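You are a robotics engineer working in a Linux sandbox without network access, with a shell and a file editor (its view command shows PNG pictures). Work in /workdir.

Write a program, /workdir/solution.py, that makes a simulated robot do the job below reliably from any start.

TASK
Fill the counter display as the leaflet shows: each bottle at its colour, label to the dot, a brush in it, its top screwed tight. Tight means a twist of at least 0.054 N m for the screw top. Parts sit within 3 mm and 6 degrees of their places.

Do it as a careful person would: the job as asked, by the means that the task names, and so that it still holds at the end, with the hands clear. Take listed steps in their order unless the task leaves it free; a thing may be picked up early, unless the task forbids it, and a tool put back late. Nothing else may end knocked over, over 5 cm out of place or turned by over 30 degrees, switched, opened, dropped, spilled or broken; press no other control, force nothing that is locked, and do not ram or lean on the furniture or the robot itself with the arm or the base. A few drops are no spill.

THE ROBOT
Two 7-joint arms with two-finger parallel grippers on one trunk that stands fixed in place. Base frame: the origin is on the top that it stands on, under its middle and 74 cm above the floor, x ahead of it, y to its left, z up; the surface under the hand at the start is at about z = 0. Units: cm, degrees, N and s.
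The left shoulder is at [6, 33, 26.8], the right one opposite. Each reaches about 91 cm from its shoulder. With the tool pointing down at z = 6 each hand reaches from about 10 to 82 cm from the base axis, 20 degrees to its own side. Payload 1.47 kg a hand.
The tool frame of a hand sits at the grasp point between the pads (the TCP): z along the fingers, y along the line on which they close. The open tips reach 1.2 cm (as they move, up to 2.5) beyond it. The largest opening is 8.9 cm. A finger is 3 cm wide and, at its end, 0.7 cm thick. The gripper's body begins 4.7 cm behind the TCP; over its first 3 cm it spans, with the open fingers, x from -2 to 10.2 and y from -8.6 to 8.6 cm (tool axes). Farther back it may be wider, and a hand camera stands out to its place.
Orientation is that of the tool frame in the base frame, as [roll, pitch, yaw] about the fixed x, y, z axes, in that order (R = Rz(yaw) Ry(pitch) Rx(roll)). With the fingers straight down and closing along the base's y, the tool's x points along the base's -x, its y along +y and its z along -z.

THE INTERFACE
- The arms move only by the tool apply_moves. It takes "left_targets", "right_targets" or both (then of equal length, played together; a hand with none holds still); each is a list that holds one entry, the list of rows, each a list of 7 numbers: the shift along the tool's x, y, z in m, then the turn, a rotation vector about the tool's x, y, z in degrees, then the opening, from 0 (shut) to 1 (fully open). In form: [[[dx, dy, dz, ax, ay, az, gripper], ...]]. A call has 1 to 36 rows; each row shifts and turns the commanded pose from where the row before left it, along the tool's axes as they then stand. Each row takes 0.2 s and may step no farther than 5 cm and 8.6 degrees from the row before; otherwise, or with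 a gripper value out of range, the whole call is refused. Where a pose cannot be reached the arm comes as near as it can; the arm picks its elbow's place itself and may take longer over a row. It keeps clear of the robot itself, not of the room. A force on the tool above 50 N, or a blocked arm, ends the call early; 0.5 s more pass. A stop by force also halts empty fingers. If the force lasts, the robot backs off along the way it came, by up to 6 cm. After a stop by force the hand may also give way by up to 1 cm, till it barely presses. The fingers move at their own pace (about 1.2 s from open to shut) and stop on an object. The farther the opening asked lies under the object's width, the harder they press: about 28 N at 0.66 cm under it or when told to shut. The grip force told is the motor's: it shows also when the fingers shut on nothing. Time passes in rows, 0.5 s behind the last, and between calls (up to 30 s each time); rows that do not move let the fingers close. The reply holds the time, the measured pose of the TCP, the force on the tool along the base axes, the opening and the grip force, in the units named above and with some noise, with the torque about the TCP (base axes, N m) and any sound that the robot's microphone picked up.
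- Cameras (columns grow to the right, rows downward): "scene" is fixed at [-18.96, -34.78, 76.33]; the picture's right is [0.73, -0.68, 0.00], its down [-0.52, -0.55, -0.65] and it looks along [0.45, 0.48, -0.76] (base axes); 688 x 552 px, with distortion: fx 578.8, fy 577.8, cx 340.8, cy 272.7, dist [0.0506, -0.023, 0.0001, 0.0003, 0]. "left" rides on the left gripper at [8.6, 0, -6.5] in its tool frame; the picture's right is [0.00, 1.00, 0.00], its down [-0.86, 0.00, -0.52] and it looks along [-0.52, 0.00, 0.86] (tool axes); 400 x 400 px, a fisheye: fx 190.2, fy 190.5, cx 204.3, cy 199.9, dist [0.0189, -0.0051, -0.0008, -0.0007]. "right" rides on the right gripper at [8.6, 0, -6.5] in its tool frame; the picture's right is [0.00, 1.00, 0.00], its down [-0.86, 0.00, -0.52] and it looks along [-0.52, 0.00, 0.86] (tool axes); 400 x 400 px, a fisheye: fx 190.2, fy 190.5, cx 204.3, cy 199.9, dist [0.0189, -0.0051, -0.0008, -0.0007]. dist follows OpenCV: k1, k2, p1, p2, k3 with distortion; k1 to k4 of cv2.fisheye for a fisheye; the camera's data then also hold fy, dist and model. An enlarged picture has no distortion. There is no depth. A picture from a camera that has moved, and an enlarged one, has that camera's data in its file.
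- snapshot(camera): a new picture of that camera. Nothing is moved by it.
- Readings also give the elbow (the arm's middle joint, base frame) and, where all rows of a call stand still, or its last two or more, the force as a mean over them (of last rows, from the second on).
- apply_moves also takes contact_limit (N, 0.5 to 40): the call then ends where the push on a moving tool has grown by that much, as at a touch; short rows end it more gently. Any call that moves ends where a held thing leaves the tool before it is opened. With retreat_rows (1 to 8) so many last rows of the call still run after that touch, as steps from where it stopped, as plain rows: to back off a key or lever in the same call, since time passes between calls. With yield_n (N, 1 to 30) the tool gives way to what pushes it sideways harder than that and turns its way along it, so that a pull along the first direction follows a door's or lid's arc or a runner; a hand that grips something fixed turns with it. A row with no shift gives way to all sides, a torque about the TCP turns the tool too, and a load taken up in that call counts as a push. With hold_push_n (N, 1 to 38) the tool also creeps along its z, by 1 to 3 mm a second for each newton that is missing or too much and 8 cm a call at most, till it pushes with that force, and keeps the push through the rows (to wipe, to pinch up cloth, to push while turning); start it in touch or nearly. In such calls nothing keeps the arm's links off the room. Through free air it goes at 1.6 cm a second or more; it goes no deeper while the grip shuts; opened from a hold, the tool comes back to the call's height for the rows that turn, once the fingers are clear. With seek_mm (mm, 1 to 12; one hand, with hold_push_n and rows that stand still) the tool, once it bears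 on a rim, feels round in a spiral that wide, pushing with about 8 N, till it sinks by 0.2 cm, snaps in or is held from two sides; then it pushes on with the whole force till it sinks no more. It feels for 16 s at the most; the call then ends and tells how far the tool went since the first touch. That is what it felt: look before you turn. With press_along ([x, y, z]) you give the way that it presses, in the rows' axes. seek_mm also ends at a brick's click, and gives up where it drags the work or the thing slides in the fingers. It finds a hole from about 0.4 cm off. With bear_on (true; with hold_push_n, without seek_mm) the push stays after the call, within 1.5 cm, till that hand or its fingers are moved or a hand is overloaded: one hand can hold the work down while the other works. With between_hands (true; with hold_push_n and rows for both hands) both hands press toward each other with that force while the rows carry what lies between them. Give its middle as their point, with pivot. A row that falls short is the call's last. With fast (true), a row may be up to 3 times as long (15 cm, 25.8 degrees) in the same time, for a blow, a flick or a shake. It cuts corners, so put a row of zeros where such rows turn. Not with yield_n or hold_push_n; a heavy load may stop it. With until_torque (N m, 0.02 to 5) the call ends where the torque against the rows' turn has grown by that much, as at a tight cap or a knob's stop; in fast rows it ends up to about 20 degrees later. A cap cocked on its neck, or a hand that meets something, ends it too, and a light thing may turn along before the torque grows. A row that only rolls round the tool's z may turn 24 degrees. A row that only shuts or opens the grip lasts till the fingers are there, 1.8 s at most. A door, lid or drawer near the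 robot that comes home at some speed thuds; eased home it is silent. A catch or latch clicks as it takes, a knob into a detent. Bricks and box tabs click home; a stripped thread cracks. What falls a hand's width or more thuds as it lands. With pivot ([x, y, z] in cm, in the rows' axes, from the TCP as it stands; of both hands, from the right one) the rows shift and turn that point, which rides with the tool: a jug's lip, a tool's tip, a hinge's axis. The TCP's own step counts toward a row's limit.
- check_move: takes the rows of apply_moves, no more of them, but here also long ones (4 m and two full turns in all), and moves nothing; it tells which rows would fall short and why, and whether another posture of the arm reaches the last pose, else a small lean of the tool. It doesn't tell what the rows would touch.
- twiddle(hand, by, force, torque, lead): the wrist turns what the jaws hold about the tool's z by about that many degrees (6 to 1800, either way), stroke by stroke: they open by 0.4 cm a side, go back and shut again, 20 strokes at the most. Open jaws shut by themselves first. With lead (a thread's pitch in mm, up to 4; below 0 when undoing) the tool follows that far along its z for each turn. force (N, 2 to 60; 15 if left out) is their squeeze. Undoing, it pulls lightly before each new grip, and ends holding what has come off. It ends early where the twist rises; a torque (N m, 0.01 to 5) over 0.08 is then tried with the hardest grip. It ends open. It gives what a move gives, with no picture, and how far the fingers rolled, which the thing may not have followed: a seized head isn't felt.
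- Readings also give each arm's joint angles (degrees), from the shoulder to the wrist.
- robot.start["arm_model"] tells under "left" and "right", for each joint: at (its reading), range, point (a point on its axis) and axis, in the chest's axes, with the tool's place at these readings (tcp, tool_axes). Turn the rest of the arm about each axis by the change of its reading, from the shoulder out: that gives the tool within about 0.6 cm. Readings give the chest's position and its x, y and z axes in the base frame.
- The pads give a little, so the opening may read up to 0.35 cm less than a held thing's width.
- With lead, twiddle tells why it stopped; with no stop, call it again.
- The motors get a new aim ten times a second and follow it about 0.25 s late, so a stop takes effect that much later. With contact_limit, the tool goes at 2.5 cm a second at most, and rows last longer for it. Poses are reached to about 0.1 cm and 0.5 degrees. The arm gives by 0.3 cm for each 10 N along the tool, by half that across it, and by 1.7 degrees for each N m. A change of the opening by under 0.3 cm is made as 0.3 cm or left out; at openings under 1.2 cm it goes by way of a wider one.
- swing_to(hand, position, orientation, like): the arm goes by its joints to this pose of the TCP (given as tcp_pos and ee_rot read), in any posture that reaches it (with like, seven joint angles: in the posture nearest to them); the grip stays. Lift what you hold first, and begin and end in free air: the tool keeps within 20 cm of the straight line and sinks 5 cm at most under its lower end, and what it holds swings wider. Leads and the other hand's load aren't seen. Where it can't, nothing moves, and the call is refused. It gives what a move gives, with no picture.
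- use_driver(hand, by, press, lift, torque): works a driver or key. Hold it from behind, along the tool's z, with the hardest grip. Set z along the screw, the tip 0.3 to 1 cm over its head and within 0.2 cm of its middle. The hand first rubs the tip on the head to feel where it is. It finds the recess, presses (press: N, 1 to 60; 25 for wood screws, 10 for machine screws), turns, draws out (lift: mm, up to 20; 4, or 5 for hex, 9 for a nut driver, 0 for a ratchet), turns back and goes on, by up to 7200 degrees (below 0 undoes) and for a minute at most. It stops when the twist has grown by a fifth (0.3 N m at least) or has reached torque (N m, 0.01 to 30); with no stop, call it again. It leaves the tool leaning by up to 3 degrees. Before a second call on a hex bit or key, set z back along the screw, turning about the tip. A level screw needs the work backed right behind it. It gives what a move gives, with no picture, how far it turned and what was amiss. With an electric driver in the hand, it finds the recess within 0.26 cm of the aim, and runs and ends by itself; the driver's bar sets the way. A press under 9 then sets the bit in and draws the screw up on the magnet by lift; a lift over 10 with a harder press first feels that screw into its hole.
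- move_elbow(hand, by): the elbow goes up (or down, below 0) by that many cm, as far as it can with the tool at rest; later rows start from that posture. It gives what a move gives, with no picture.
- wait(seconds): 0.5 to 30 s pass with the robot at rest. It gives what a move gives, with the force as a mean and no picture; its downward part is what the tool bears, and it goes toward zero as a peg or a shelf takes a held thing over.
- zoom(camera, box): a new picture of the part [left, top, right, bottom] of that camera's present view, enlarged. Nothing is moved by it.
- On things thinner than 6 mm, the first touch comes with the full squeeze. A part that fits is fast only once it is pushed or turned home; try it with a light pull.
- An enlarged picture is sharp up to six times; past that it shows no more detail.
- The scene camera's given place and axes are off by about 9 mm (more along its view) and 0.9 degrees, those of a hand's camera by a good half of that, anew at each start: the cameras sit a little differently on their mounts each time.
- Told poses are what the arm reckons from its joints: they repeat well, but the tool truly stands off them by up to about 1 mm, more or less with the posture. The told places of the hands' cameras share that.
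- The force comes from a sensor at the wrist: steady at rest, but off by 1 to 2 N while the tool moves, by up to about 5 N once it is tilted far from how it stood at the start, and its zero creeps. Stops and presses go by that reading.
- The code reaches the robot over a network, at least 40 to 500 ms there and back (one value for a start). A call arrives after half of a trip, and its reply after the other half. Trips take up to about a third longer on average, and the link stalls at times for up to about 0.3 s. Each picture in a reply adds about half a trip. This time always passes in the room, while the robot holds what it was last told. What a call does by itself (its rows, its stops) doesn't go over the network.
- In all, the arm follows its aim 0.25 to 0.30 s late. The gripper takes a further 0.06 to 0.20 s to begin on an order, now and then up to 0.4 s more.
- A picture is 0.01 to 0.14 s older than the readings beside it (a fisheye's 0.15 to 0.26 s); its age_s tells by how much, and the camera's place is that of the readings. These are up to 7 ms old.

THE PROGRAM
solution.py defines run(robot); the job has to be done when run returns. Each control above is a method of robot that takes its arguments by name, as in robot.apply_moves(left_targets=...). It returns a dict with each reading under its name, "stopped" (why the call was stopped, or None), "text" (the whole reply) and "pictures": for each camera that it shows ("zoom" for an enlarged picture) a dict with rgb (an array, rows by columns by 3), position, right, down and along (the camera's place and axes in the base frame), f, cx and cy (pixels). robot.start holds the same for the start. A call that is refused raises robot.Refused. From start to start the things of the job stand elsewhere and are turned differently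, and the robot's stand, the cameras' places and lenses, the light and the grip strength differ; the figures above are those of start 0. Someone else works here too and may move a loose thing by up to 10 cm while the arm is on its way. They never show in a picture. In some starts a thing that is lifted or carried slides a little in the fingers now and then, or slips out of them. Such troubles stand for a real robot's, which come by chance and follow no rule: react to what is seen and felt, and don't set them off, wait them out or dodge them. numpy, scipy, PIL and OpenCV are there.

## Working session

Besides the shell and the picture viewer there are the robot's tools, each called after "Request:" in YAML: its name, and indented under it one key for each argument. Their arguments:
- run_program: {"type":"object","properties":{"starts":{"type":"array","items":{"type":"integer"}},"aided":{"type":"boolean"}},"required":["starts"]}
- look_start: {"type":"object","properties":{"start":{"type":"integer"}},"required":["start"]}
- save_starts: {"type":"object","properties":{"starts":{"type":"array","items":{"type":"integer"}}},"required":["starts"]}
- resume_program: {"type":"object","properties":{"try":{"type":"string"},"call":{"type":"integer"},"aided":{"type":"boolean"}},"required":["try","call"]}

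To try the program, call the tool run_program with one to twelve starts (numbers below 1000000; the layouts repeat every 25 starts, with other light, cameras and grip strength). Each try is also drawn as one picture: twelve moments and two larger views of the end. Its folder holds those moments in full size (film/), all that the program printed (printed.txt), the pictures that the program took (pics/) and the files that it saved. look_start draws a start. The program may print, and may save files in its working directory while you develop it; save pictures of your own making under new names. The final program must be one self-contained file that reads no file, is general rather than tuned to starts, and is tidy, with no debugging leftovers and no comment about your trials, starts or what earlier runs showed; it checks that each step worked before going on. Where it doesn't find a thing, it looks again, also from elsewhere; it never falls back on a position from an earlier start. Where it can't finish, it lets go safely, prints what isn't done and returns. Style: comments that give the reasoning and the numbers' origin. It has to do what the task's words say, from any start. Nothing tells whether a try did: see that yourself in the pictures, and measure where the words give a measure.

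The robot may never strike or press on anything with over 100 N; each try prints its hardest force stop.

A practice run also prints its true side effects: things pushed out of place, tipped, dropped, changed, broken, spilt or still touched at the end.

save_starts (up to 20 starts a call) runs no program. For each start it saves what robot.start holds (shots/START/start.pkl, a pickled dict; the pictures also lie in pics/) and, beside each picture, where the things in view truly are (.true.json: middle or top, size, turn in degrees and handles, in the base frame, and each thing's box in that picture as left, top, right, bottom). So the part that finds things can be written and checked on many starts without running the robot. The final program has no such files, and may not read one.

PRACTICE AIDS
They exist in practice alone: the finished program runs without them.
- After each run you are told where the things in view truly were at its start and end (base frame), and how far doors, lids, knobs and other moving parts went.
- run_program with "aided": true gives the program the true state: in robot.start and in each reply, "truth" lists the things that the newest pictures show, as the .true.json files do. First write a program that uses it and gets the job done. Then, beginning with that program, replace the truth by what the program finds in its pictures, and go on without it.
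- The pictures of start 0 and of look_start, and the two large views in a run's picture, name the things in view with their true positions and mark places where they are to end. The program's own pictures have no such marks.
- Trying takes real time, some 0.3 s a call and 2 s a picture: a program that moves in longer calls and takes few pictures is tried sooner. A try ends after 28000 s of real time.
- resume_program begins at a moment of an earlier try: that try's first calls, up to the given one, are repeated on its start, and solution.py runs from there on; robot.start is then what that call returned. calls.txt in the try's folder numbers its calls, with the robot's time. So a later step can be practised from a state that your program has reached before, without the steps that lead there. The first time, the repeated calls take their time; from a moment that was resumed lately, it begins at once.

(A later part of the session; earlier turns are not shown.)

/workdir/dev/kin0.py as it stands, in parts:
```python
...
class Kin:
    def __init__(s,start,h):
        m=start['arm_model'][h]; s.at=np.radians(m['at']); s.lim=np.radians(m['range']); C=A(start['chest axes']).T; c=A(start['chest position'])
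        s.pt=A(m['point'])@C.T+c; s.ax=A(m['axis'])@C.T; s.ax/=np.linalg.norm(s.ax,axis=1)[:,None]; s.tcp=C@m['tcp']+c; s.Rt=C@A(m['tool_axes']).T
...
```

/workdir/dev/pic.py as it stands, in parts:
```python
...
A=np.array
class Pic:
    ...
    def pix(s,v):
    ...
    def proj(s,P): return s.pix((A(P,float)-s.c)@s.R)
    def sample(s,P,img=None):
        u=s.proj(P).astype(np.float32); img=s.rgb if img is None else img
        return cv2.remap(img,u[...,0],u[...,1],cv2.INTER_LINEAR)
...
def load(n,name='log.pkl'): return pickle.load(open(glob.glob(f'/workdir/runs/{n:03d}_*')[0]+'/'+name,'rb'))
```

View /workdir/view/a.png

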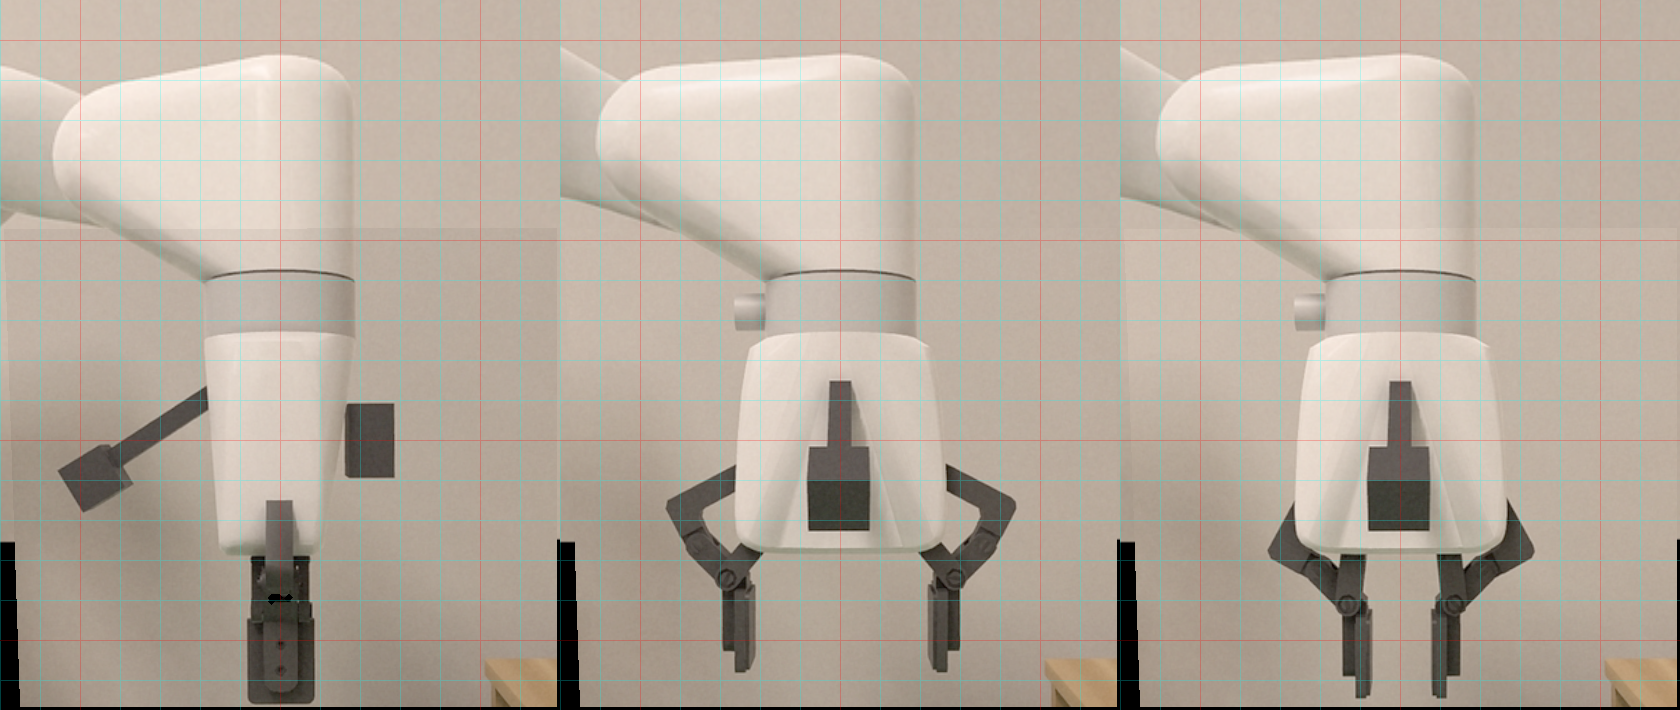

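View /workdir/view/b.png

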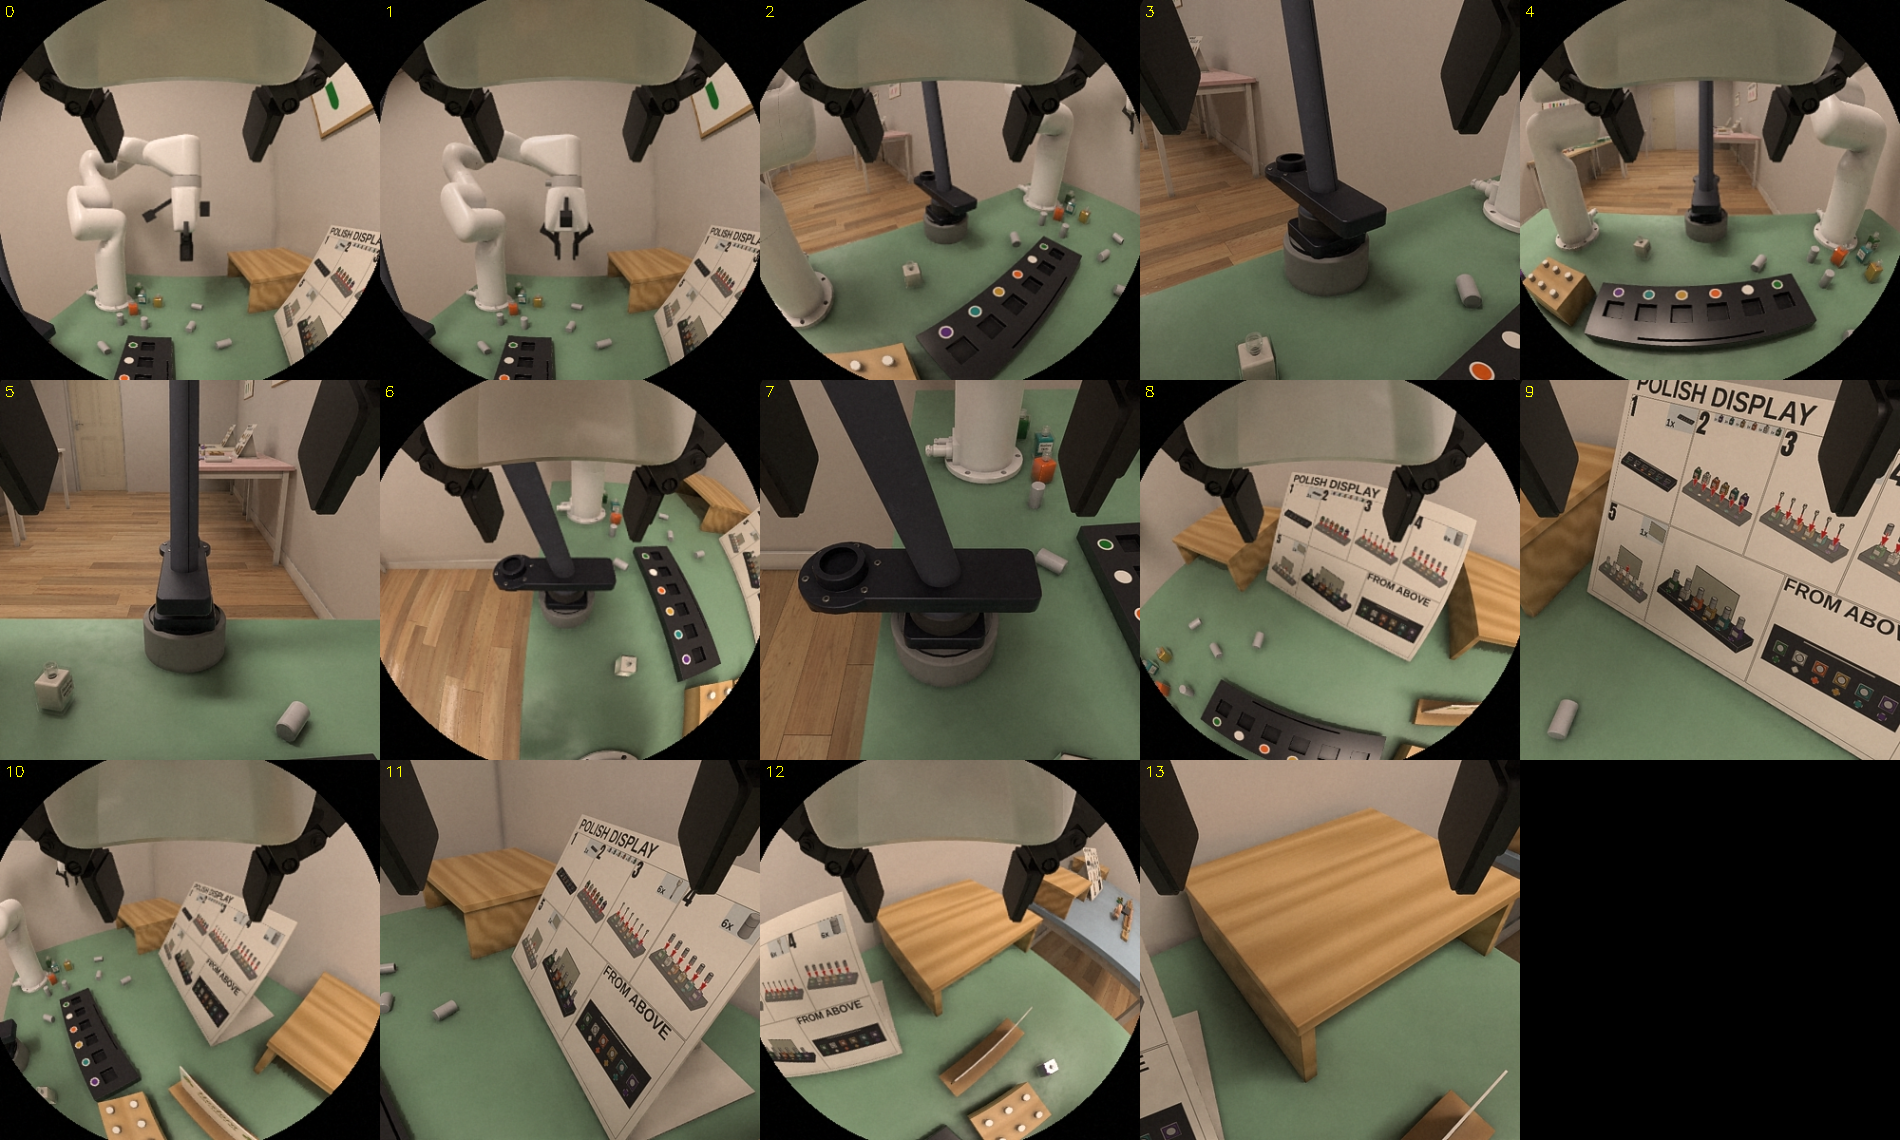

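```bash
cd /workdir/dev; cat > t4.py <<'EOF'
from pic import *
L=load(10); fix=pickle.load(open('fix13_right.pkl','rb'))[:6]
R=[Pic(l[2],fix) for l in L if l[0] in('room','all')]
def plane(p,o,ex,ez,xr,zr,res,step=5):
    gx=np.arange(*xr,res); gz=np.arange(*zr,res)
    P=A(o,float)+gx[None,:,None]*A(ex,float)+gz[::-1,None,None]*A(ez,float)
    im=p.sample(P); im=(255*(im/255.)**.6).astype(np.uint8); g=im.copy()
    for v in range(-100,100,step): cv2.line(g,(int((v-xr[0])/res),0),(int((v-xr[0])/res),999),(0,255,255) if v%(2*step) else (255,0,0))
    for v in range(-100,100,step): y=int((zr[1]-v)/res); cv2.line(g,(0,y),(999,y),(0,255,255) if v%(2*step) else (255,0,0))
    return cv2.addWeighted(im,.7,g,.3,0)
ims=[plane(R[7],[0,0,0],[1,0,0],[0,0,1],(-15,15),(-5,35),.08),plane(R[5],[0,0,0],[0,1,0],[0,0,1],(-10,10),(-5,35),.08),plane(R[4],[6,0,0],[0,1,0],[0,0,1],(-50,50),(-10,70),.16),plane(R[0],[0,33,0],[1,0,0],[0,0,1],(-20,50),(-10,70),.16)]
cv2.imwrite('../view/a.png',np.hstack(ims)[:,:,::-1])
def ray(p,u):
    f=lambda a:p.pix(A([[a[0],a[1],1.]]))[0]-u
    a=least_squares(f,[0,0]).x; d=p.R@A([*a,1]); return d/np.linalg.norm(d)
def px(x,y): return A([399-(x%380)*400/380,399-(y%380)*400/380])
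def tri(*o):
    M=0;b=0
    for i,x,y in o:
        d=ray(R[i],px(x,y)); Q=np.eye(3)-np.outer(d,d); M=M+Q; b=b+Q@R[i].c
    return np.linalg.solve(M,b).round(1)
def gr(i,x,y,z=0):
    d=ray(R[i],px(x,y)); return (R[i].c+d*(z-R[i].c[2])/d[2]).round(1)
print('leaflet foot',gr(11,512,958),gr(8,1410,660),gr(8,1267,582),'top-left',tri((8,1292,473),(11,583,815)),'top right',tri((8,1476,519),(10,296,920)))
print('riser leg',gr(13,1307,1080),'corner',tri((13,1303,1027),(10,262,1040)),[gr(13,1303,1027,z) for z in(8,10,12)])
EOF
python3 t4.py; python3 - <<'EOF'
from pic import *
for tag,h,d,r,_ in load(7): print(tag,r[h+'_tcp_pos'],r[h+'_joint angles'])
EOF
```

```text
leaflet foot [55.1 23.2  0. ] [ 46.1 -18.    0. ] [54.4 22.4  0. ] top-left [69.8 20.  26. ] top right [ 60.1 -20.8  26.7]
riser leg [ 48.5 -28.    0. ] corner [ 46.3 -26.9  13.7] [array([ 49.8, -28.9,   8. ]), array([ 48.7, -28.2,  10. ]), array([ 47.6, -27.6,  12. ])]
above [25.1, -36.36, 10.05] [36.7, -78.7, -56.8, 174.6, -55.9, 81.8, -124.9]
around [25.06, -36.39, 4.49] [36.4, -70.1, -73.1, 177.7, -72.2, 70.8, -123.0]
grip [25.08, -36.38, 4.5] [36.4, -70.1, -73.0, 177.7, -72.2, 70.8, -123.0]
lift [25.06, -36.39, 14.04] [39.1, -81.0, -47.5, 170.4, -46.7, 87.5, -125.0]
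hover [23.78, -8.12, 7.3] [70.0, -15.0, -17.1, 161.4, -7.9, 33.1, -35.1]
in [23.85, -8.08, 5.68] [70.4, -11.4, -17.5, 161.8, -6.8, 29.1, -36.0]
out [23.74, -8.12, 13.97] [68.3, -26.3, -14.2, 156.9, -8.3, 48.9, -34.2]
above [22.37, -20.99, 11.04] [63.6, -58.5, -34.4, 175.3, -33.1, 62.3, -110.2]
around [22.4, -21.03, 7.66] [62.3, -50.8, -38.5, 178.2, -37.8, 52.1, -109.8]
grip [22.39, -21.03, 7.66] [62.3, -50.8, -38.5, 178.3, -37.8, 52.1, -109.8]
lift [22.4, -21.03, 15.15] [65.7, -63.4, -30.0, 170.4, -28.2, 71.7, -110.1]
hover [23.75, -8.16, 13.51] [88.7, -29.8, -35.0, 156.6, -21.9, 50.5, -113.3]Traceback (most recent call last):
  File "<stdin>", line 2, in <module>
KeyError: 'scene_tcp_pos'
```

View /workdir/view/a.png

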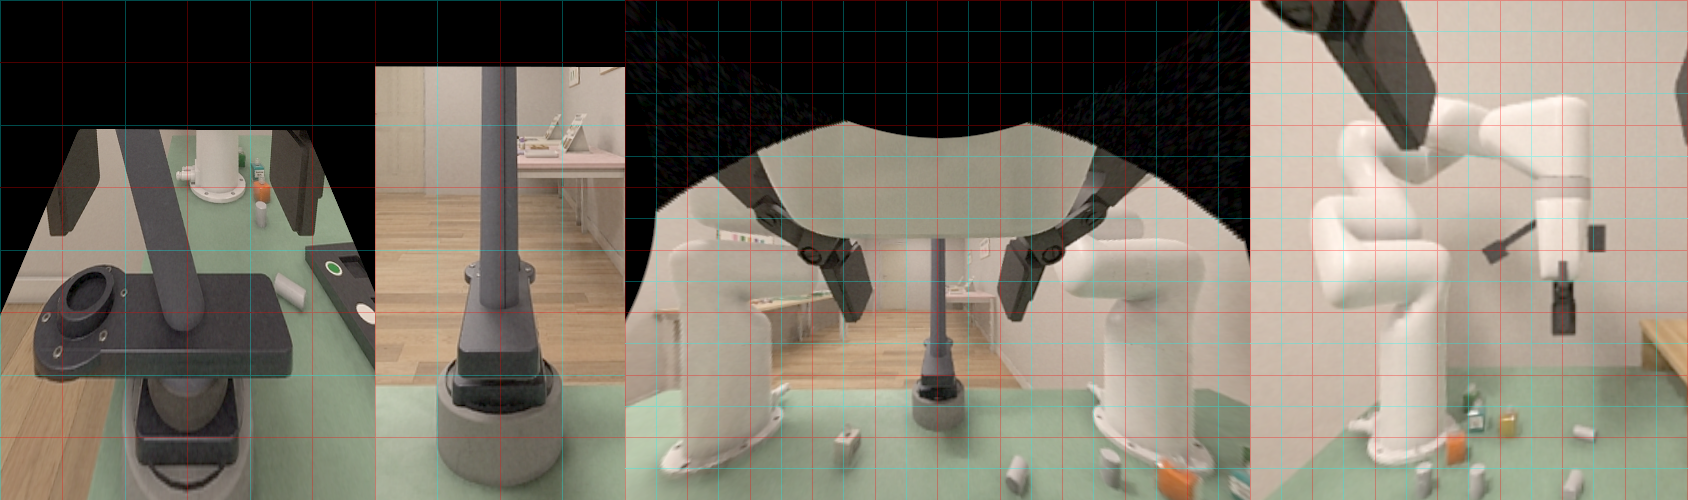

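```bash
mkdir -p /workdir/src; cd /workdir/src; cat > 10_geometry.py <<'EOF'
# ======================================================================================
# Geometry
# ======================================================================================

UP = np.array([0.0, 0.0, 1.0])


def vec(*numbers):
    return np.array(numbers, float)


def norm(v):
    return np.linalg.norm(v, axis=-1)


def unit(v):
    return v / np.maximum(norm(v), 1e-9)[..., None]


def wrap(degrees):
    return (degrees + 180.0) % 360.0 - 180.0


def heading(v):
    return float(np.degrees(np.arctan2(v[1], v[0])))


def level(yaw):
    """The level unit vector with this heading."""
    return vec(np.cos(np.radians(yaw)), np.sin(np.radians(yaw)), 0.0)


def rot(axis, degrees):
    """The turn about the x, y or z axis; an array of angles gives an array of matrices."""
    a = np.radians(degrees)
    k = "xyz".index(axis)
    i, j = (k + 1) % 3, (k + 2) % 3
    R = np.zeros(np.shape(a) + (3, 3))
    R[..., k, k] = 1.0
    R[..., i, i] = R[..., j, j] = np.cos(a)
    R[..., j, i] = np.sin(a)
    R[..., i, j] = -np.sin(a)
    return R


def turn(rotvec):
    return Rotation.from_rotvec(rotvec, degrees=True).as_matrix()


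def rotvec(R):
    return Rotation.from_matrix(R).as_rotvec(degrees=True)


def tool_down(yaw, tilt=0.0, roll=0.0):
    """Fingers down, the camera's side toward the heading yaw.

    A positive tilt leans the tool about its closing line so that the camera rises.
    """
    return rot("z", yaw) @ np.diag([1.0, -1.0, -1.0]) @ rot("y", tilt) @ rot("x", roll)


class Pose:
    """A frame: its place p and its axes, the columns of R."""

    def __init__(self, p=(0, 0, 0), R=None):
        self.p = np.array(p, float)
        self.R = np.eye(3) if R is None else np.array(R, float)

    def __matmul__(self, other):
        return Pose(self.at(other.p), self.R @ other.R)

    def inverse(self):
        return Pose(-self.p @ self.R, self.R.T)

    def at(self, points):
        return np.asarray(points, float) @ self.R.T + self.p

    def local(self, points):
        return (np.asarray(points, float) - self.p) @ self.R

    def shifted(self, by):
        return Pose(self.p + by, self.R)

    def raised(self, by):
        return self.shifted(UP * by)

    def toward(self, other, share):
        return Pose(self.p + share * (other.p - self.p),
                    self.R @ turn(share * rotvec(self.R.T @ other.R)))

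    def gap(self, other):
        """The distance and the angle to another pose."""
        return float(norm(other.p - self.p)), float(norm(rotvec(self.R.T @ other.R)))

    @property
    def yaw(self):
        return heading(self.R[:, 0])


def upright(p, yaw=0.0):
    return Pose(p, rot("z", yaw))


def along_path(poses, step=2.5, angle=12.0):
    """The poses with others filled in, so that no step is longer than given."""
    out = [poses[0]]
    for a, b in zip(poses, poses[1:]):
        distance, turned = a.gap(b)
        n = int(max(1, np.ceil(distance / step), np.ceil(turned / angle)))
        out += [a.toward(b, (i + 1) / n) for i in range(n)]
    return out


class Box:
    """A box about a pose; `rounding` rounds the edges along its z, up to a cylinder."""

    def __init__(self, pose, size, rounding=0.0):
        self.pose, self.half, self.rounding = pose, vec(*size) / 2, rounding

    def distance(self, points):
        d = np.abs(self.pose.local(points)) - self.half
        dx, dy = d[..., 0] + self.rounding, d[..., 1] + self.rounding
        side = (np.hypot(np.maximum(dx, 0), np.maximum(dy, 0))
                + np.minimum(np.maximum(dx, dy), 0) - self.rounding)
        return (np.hypot(np.maximum(side, 0), np.maximum(d[..., 2], 0))
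                + np.minimum(np.maximum(side, d[..., 2]), 0))


EOF
cat > 30_arm.py <<'EOF'
# ======================================================================================
# The arms' shape and reach
# ======================================================================================

# Link lengths of arm_model with all joints at zero. The joints turn about z, y, z, y, z,
# y, z; the left arm is the mirror image of the right one.
UPPER_ARM = vec(5.25, 0, 29.3)
FOREARM = vec(-7.75, 0, 34.25)
WRIST_TO_TCP = vec(-7.6, 0, 24.68)
TOOL_AT_ZERO = np.diag([-1.0, -1.0, 1.0])
FULL_OPENING = 8.88

# Balls (x, y, z, radius) that cover the links, read off side views of the arm. Links 1
# to 3 count from the shoulder, link 4 from the elbow, links 5 and 6 from the wrist.
LINK_BALLS = {
    1: [(0, -1.5, -11, 4.7), (0, -5, -5, 4.0), (0, -5, 0, 4.7), (0, 1, 0, 4.7)],
    2: [(0, 8.5, 0, 4.7), (0, 8.5, 7, 4.3), (0, 4, 12, 4.7), (0, 0, 16, 4.6)],
    3: [(1, -1.5, 22, 4.5), (5.25, -5, 29.3, 4.3), (5.25, 1, 29.3, 4.3)],
    4: [(0, 7, 0, 4.3), (-3.5, 5, 7, 4.2), (-7.75, 0, 13, 4.2)],
    5: [(0, 0, -16, 4.0), (0, -2.5, -10.5, 3.6), (0, -6, -5, 3.0), (0, -5.5, 0, 3.8)],
    6: [(0, 0, 0, 3.9), (-7.6, 0, -0.8, 3.9), (-4, 0, 2.5, 3.9), (-7.6, 0, 5, 3.9)],
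}
BALL_LINK = np.array([link for link, balls in LINK_BALLS.items() for _ in balls])
BALLS = np.array([ball for balls in LINK_BALLS.values() for ball in balls], float)

# The gripper's body, its camera and the box on its back, in the tool frame.
BODY_BALLS = np.array(
    [(0, y, -6.6, 2.5) for y in (-3, 0, 3)] + [(0, y, -10, 3.2) for y in (-2.2, 2.2)]
    + [(0, y, -14.5, 3.9) for y in (-1, 1)]
    + [(9.3, 0, -8.1, 2.3), (5.5, 0, -11.3, 1.2), (-4.5, 0, -10, 2.3)], float)
FINGER_BALLS = 28   # so many of hand_balls() belong to the fingers


def tip_reach(opening):
    """How far the tips stand beyond the TCP: they swing on links of 5.5 cm."""
    return np.sqrt(5.5 ** 2 - (opening / 2 - 0.85) ** 2) - 3.0


def hand_balls(opening):
    """Balls that cover the hand: pads (3.1 by 0.7 cm), the bars behind them, the links."""
    tip, y = tip_reach(opening), opening / 2
    finger = [(x, y + 0.35, tip - back, 0.36)
              for x in (-1.2, 0, 1.2) for back in (0.36, 1.7, 3.2)]
    finger += [(0, y + 0.7, tip - 1.6, 0.8), (0, y + 0.7, tip - 3.0, 0.8),
               (0, y + 1.2, tip - 4.6, 1.5), (0, y + 3.0, tip - 5.9, 1.0),
               (0, 5.0 + 0.62 * y, -3.6 - 0.7 * y, 1.0)]
    finger = np.array(finger, float)
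    return np.vstack([finger, finger * (1, -1, 1, 1), BODY_BALLS])


class Kinematics:
    """Forward and inverse kinematics of one arm, on arrays of postures in degrees."""

    def __init__(self, start, side):
        model = start["arm_model"][side]
        self.shoulder = vec(*start["chest position"]) + model["point"][0]
        self.range = np.array(model["range"], float)
        self.mirror = np.diag([1.0, -1.0 if side == "left" else 1.0, 1.0])

    def forward(self, q):
        """The TCP's places, the tool's axes and the middles of the links' balls."""
        R, origin, middles = np.eye(3), np.zeros((len(q), 3)), []
        for link, axis in enumerate("zyzyzyz", start=1):
            if link in (4, 5):
                origin = origin + R @ (UPPER_ARM if link == 4 else FOREARM)
            if link == 7:
                origin = origin + R @ WRIST_TO_TCP
            R = R @ rot(axis, q[:, link - 1])
            middles.append(origin[:, None] + BALLS[BALL_LINK == link, :3] @ R.swapaxes(1, 2))
        return (origin @ self.mirror + self.shoulder,
                self.mirror @ R @ TOOL_AT_ZERO @ self.mirror,
                np.concatenate(middles, axis=1) @ self.mirror + self.shoulder)

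    def pose(self, q):
        p, R, _ = self.forward(q[None])
        return Pose(p[0], R[0])

    def inverse(self, pose):
        """Postures for a pose, always in the same order; NaN where one doesn't exist.

        The spare joint is spent on the side of the tool to which the wrist stands off.
        That fixes the wrist and so the elbow's angle; the forearm has to be square to
        the sixth axis, which leaves two swivels, each with two shoulder postures.
        """
        p = self.mirror @ (pose.p - self.shoulder)
        R7 = self.mirror @ pose.R @ self.mirror @ TOOL_AT_ZERO
        q7 = wrap(np.arange(0.0, 360.0, 6.0) - heading(-p @ R7))
        R6 = R7 @ rot("z", -q7)
        wrist = p - R6 @ WRIST_TO_TCP
        a, b = norm(UPPER_ARM), norm(FOREARM)
        with np.errstate(invalid="ignore"):
            q4 = np.degrees(np.arccos(UPPER_ARM @ FOREARM / (a * b))
                            + np.arccos((norm(wrist) ** 2 - a * a - b * b) / (2 * a * b)))
            bend = rot("y", q4)
            line0 = unit(UPPER_ARM + bend @ FOREARM)
            across0 = np.cross([0.0, 1.0, 0.0], line0)
            line, axis6 = unit(wrist), R6[:, :, 1]
            lean = np.sum(line * axis6, axis=1)
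            square = axis6 - lean[:, None] * line
            share = (-lean * np.sum(bend[:, :, 2] * line0, axis=1)
                     / (np.sum(bend[:, :, 2] * across0, axis=1) * norm(square)))[:, None]
            rest = np.sqrt(1 - share ** 2) * np.cross(unit(square), line)
        frame0 = np.stack([line0, across0, np.cross(line0, across0)], axis=1)
        postures = []
        for across in (share * unit(square) + rest, share * unit(square) - rest):
            R3 = np.stack([line, across, np.cross(line, across)], axis=2) @ frame0
            R56 = (R3 @ bend).swapaxes(1, 2) @ R6
            q5 = np.degrees(np.arctan2(-R56[:, 0, 1], R56[:, 1, 1]))
            q6 = wrap(np.degrees(np.arctan2(-R56[:, 2, 0], R56[:, 2, 2])) - 40) + 40
            for s in (1, -1):
                q1 = np.degrees(np.arctan2(s * R3[:, 1, 2], s * R3[:, 0, 2]))
                q2 = s * np.degrees(np.arccos(np.clip(R3[:, 2, 2], -1, 1)))
                q3 = np.degrees(np.arctan2(s * R3[:, 2, 1], -s * R3[:, 2, 0]))
                postures.append(np.stack([q1, q2, q3, q4, q5, q6, q7], axis=1))
        return np.concatenate(postures)

    def slack(self, q):
        """Degrees left to the nearest joint limit; negative for a posture that is NaN."""
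        left = np.minimum(q - self.range[:, 0], self.range[:, 1] - q)
        return np.nan_to_num(left, nan=-1.0).min(axis=-1)


EOF
cat > ../dev/t5.py <<'EOF'
from pic import *
from scipy.spatial.transform import Rotation
exec(open('../src/10_geometry.py').read()); exec(open('../src/30_arm.py').read())
np.set_printoptions(precision=1,suppress=True,linewidth=200)
s=pickle.load(open('../shots/13/start.pkl','rb'))
for h in('left','right'):
    k=Kinematics(s,h); q=A(s[h+'_joint angles']); P=k.pose(q); print(P.p,s[h+'_tcp_pos'],Rotation.from_matrix(P.R).as_euler('xyz',degrees=True))
    Q=k.inverse(P); ok=k.slack(Q)>0; p,R,_=k.forward(Q[ok]); print(ok.sum(),abs(p-P.p).max(),abs(R-P.R).max(),q,Q[ok][norm(Q[ok]-q).argmin()])
def draw(p,r,s):
    im=p.rgb[:,:,::-1].copy(); k=2; im=cv2.resize(im,None,fx=k,fy=k)
    for h in('left','right'):
        K=Kinematics(s,h); t,R,M=K.forward(A(r[h+'_joint angles'])[None]); H=hand_balls(r[h+'_gripper_width'])
        for c,rad in list(zip(M[0],BALLS[:,3]))+list(zip(H[:,:3]@R[0].T+t[0],H[:,3])):
            if (c-p.c)@p.R[:,2]<20: continue
            d=unit(c-p.c); a=unit(np.cross(d,[.1,.2,1])); b=np.cross(d,a); th=np.linspace(0,6.3,24)[:,None]
            cv2.polylines(im,[np.int32(k*p.proj(c+rad*(a*np.cos(th)+b*np.sin(th))))],True,(0,0,255) if h=='left' else (255,0,0))
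    return im
ims=[]
for i in(12,21):
    s=pickle.load(open(f'../shots/{i}/start.pkl','rb')); ims.append(cv2.resize(draw(Pic(s['pictures']['scene']),s,s),None,fx=.62,fy=.62,interpolation=cv2.INTER_AREA))
L=load(10); fix=pickle.load(open('fix13_right.pkl','rb'))[:6]; e=[l for l in L if l[0]=='all'][1]
s=pickle.load(open('../shots/13/start.pkl','rb')); im=draw(Pic(e[2],fix),e[3],s)[::-1,::-1][230:730,100:500]
ims.append(cv2.resize(im,(547,ims[0].shape[0])))
cv2.imwrite('../view/a.png',np.hstack(ims))
L=load(6); M=[]
for tag,h,d,r,_ in L:
    R=Rot.from_euler('xyz',r[h+'_ee_rot'],degrees=True).as_matrix(); M.append(R.T@Pic(d).R)
m=np.mean(M,0); print(np.degrees(np.arctan2(-m[0,2],m[2,2])),m.round(4).tolist())
EOF
cd ../dev; python3 t5.py
```

```text
[46.2  2.4 32.7] [46.21, 2.36, 32.71] [180.    0.1 180. ]
43 1.3500311979441904e-13 2.1681875045365118e-15 [  20.8    5.4   17.5   94.5   -1.7   80.3 -141.5] [  37.8    5.2   -0.6   94.5   -0.    80.3 -142.8]
[ 55.  -33.   21.6] [54.96, -33.02, 21.61] [-180.     0.1  180. ]
60 3.552713678800501e-14 1.0470411430235638e-15 [ 104.7  -38.6  -88.6  111.1  -40.4   74.4 -150.7] [ 104.8  -39.8  -88.1  111.   -41.5   75.1 -150. ]
31.134166289175855 [[-0.0016, -0.856, -0.517], [1.0, -0.0014, -0.0008], [0.0, -0.517, 0.856]]
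```

View /workdir/view/a.png

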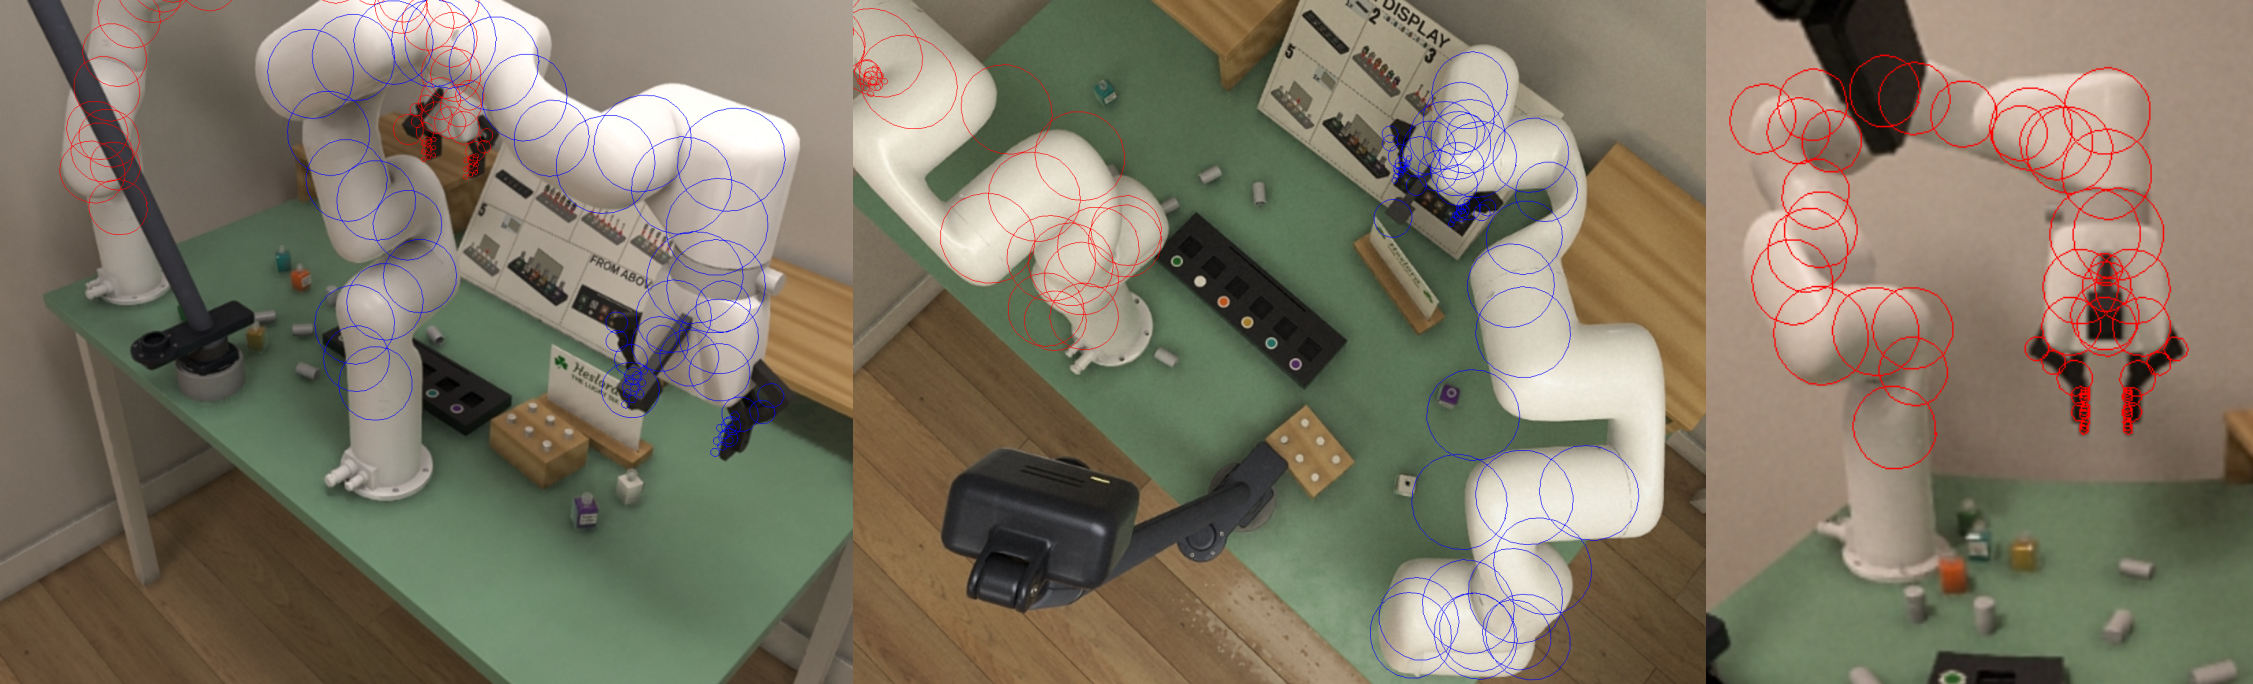

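```bash
cd /workdir; ls -la . src dev runs | head -100; cat src/10_geometry.py
```

```text
.:
total 44
drwxr-xr-x  9 agent agent 4096 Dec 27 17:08 .
drwxr-xr-x 22 root  root  4096 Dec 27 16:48 ..
drwxr-xr-x  2 agent agent 4096 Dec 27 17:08 dev
drwxr-xr-x  2 agent agent 4096 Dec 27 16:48 pics
drwxr-xr-x 10 agent agent 4096 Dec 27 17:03 runs
drwxr-xr-x 27 agent agent 4096 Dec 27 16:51 shots
-rw-r--r--  1 agent agent 5208 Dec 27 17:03 solution.py
drwxr-xr-x  2 agent agent 4096 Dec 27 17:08 src
drwxr-xr-x  3 agent agent 4096 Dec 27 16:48 start0
drwxr-xr-x  2 agent agent 4096 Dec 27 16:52 view

dev:
total 72
drwxr-xr-x 2 agent agent 4096 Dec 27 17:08 .
drwxr-xr-x 9 agent agent 4096 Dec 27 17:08 ..
-rw-r--r-- 1 agent agent 1101 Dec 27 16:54 e1.py
-rw-r--r-- 1 agent agent 1381 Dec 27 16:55 e2.py
-rw-r--r-- 1 agent agent 1612 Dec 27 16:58 e3.py
-rw-r--r-- 1 agent agent 1199 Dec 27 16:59 e4.py
-rw-r--r-- 1 agent agent 1288 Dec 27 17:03 e5.py
-rw-r--r-- 1 agent agent  236 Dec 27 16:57 fix13_left.pkl
-rw-r--r-- 1 agent agent  236 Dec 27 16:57 fix13_right.pkl
-rw-r--r-- 1 agent agent  705 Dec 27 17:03 kin0.py
-rw-r--r-- 1 agent agent 1193 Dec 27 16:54 mont.py
-rw-r--r-- 1 agent agent 1672 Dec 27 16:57 pic.py
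-rw-r--r-- 1 agent agent 2859 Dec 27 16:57 t1.py
-rw-r--r-- 1 agent agent  756 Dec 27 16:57 t2.py
-rw-r--r-- 1 agent agent  865 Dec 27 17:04 t3.py
-rw-r--r-- 1 agent agent 1687 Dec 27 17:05 t4.py
-rw-r--r-- 1 agent agent 1883 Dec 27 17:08 t5.py
-rw-r--r-- 1 agent agent 3920 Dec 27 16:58 xlib.py

runs:
total 40
drwxr-xr-x 10 agent agent 4096 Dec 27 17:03 .
drwxr-xr-x  9 agent agent 4096 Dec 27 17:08 ..
drwxr-xr-x  3 agent agent 4096 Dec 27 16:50 002_start1
drwxr-xr-x  4 agent agent 4096 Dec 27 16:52 004_start14
drwxr-xr-x  4 agent agent 4096 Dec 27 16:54 005_start13
drwxr-xr-x  4 agent agent 4096 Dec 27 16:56 006_start13
drwxr-xr-x  4 agent agent 4096 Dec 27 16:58 007_start13
drwxr-xr-x  4 agent agent 4096 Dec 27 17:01 008_start13
drwxr-xr-x  4 agent agent 4096 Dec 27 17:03 009_start13
drwxr-xr-x  4 agent agent 4096 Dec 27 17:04 010_start13

src:
total 20
drwxr-xr-x 2 agent agent 4096 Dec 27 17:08 .
drwxr-xr-x 9 agent agent 4096 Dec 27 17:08 ..
-rw-r--r-- 1 agent agent 3704 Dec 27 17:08 10_geometry.py
-rw-r--r-- 1 agent agent 6221 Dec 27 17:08 30_arm.py
# ======================================================================================
# Geometry
# ======================================================================================

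UP = np.array([0.0, 0.0, 1.0])


def vec(*numbers):
    return np.array(numbers, float)


def norm(v):
    return np.linalg.norm(v, axis=-1)


def unit(v):
    return v / np.maximum(norm(v), 1e-9)[..., None]


def wrap(degrees):
    return (degrees + 180.0) % 360.0 - 180.0


def heading(v):
    return float(np.degrees(np.arctan2(v[1], v[0])))


def level(yaw):
    """The level unit vector with this heading."""
    return vec(np.cos(np.radians(yaw)), np.sin(np.radians(yaw)), 0.0)


def rot(axis, degrees):
    """The turn about the x, y or z axis; an array of angles gives an array of matrices."""
    a = np.radians(degrees)
    k = "xyz".index(axis)
    i, j = (k + 1) % 3, (k + 2) % 3
    R = np.zeros(np.shape(a) + (3, 3))
    R[..., k, k] = 1.0
    R[..., i, i] = R[..., j, j] = np.cos(a)
    R[..., j, i] = np.sin(a)
    R[..., i, j] = -np.sin(a)
    return R


def turn(rotvec):
    return Rotation.from_rotvec(rotvec, degrees=True).as_matrix()


def rotvec(R):
    return Rotation.from_matrix(R).as_rotvec(degrees=True)


def tool_down(yaw, tilt=0.0, roll=0.0):
    """Fingers down, the camera's side toward the heading yaw.

    A positive tilt leans the tool about its closing line so that the camera rises.
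    """
    return rot("z", yaw) @ np.diag([1.0, -1.0, -1.0]) @ rot("y", tilt) @ rot("x", roll)


class Pose:
    """A frame: its place p and its axes, the columns of R."""

    def __init__(self, p=(0, 0, 0), R=None):
        self.p = np.array(p, float)
        self.R = np.eye(3) if R is None else np.array(R, float)

    def __matmul__(self, other):
        return Pose(self.at(other.p), self.R @ other.R)

    def inverse(self):
        return Pose(-self.p @ self.R, self.R.T)

    def at(self, points):
        return np.asarray(points, float) @ self.R.T + self.p

    def local(self, points):
        return (np.asarray(points, float) - self.p) @ self.R

    def shifted(self, by):
        return Pose(self.p + by, self.R)

    def raised(self, by):
        return self.shifted(UP * by)

    def toward(self, other, share):
        return Pose(self.p + share * (other.p - self.p),
                    self.R @ turn(share * rotvec(self.R.T @ other.R)))

    def gap(self, other):
        """The distance and the angle to another pose."""
        return float(norm(other.p - self.p)), float(norm(rotvec(self.R.T @ other.R)))

    @property
    def yaw(self):
        return heading(self.R[:, 0])


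def upright(p, yaw=0.0):
    return Pose(p, rot("z", yaw))


def along_path(poses, step=2.5, angle=12.0):
    """The poses with others filled in, so that no step is longer than given."""
    out = [poses[0]]
    for a, b in zip(poses, poses[1:]):
        distance, turned = a.gap(b)
        n = int(max(1, np.ceil(distance / step), np.ceil(turned / angle)))
        out += [a.toward(b, (i + 1) / n) for i in range(n)]
    return out


class Box:
    """A box about a pose; `rounding` rounds the edges along its z, up to a cylinder."""

    def __init__(self, pose, size, rounding=0.0):
        self.pose, self.half, self.rounding = pose, vec(*size) / 2, rounding

    def distance(self, points):
        d = np.abs(self.pose.local(points)) - self.half
        dx, dy = d[..., 0] + self.rounding, d[..., 1] + self.rounding
        side = (np.hypot(np.maximum(dx, 0), np.maximum(dy, 0))
                + np.minimum(np.maximum(dx, dy), 0) - self.rounding)
        return (np.hypot(np.maximum(side, 0), np.maximum(d[..., 2], 0))
                + np.minimum(np.maximum(side, d[..., 2]), 0))
```

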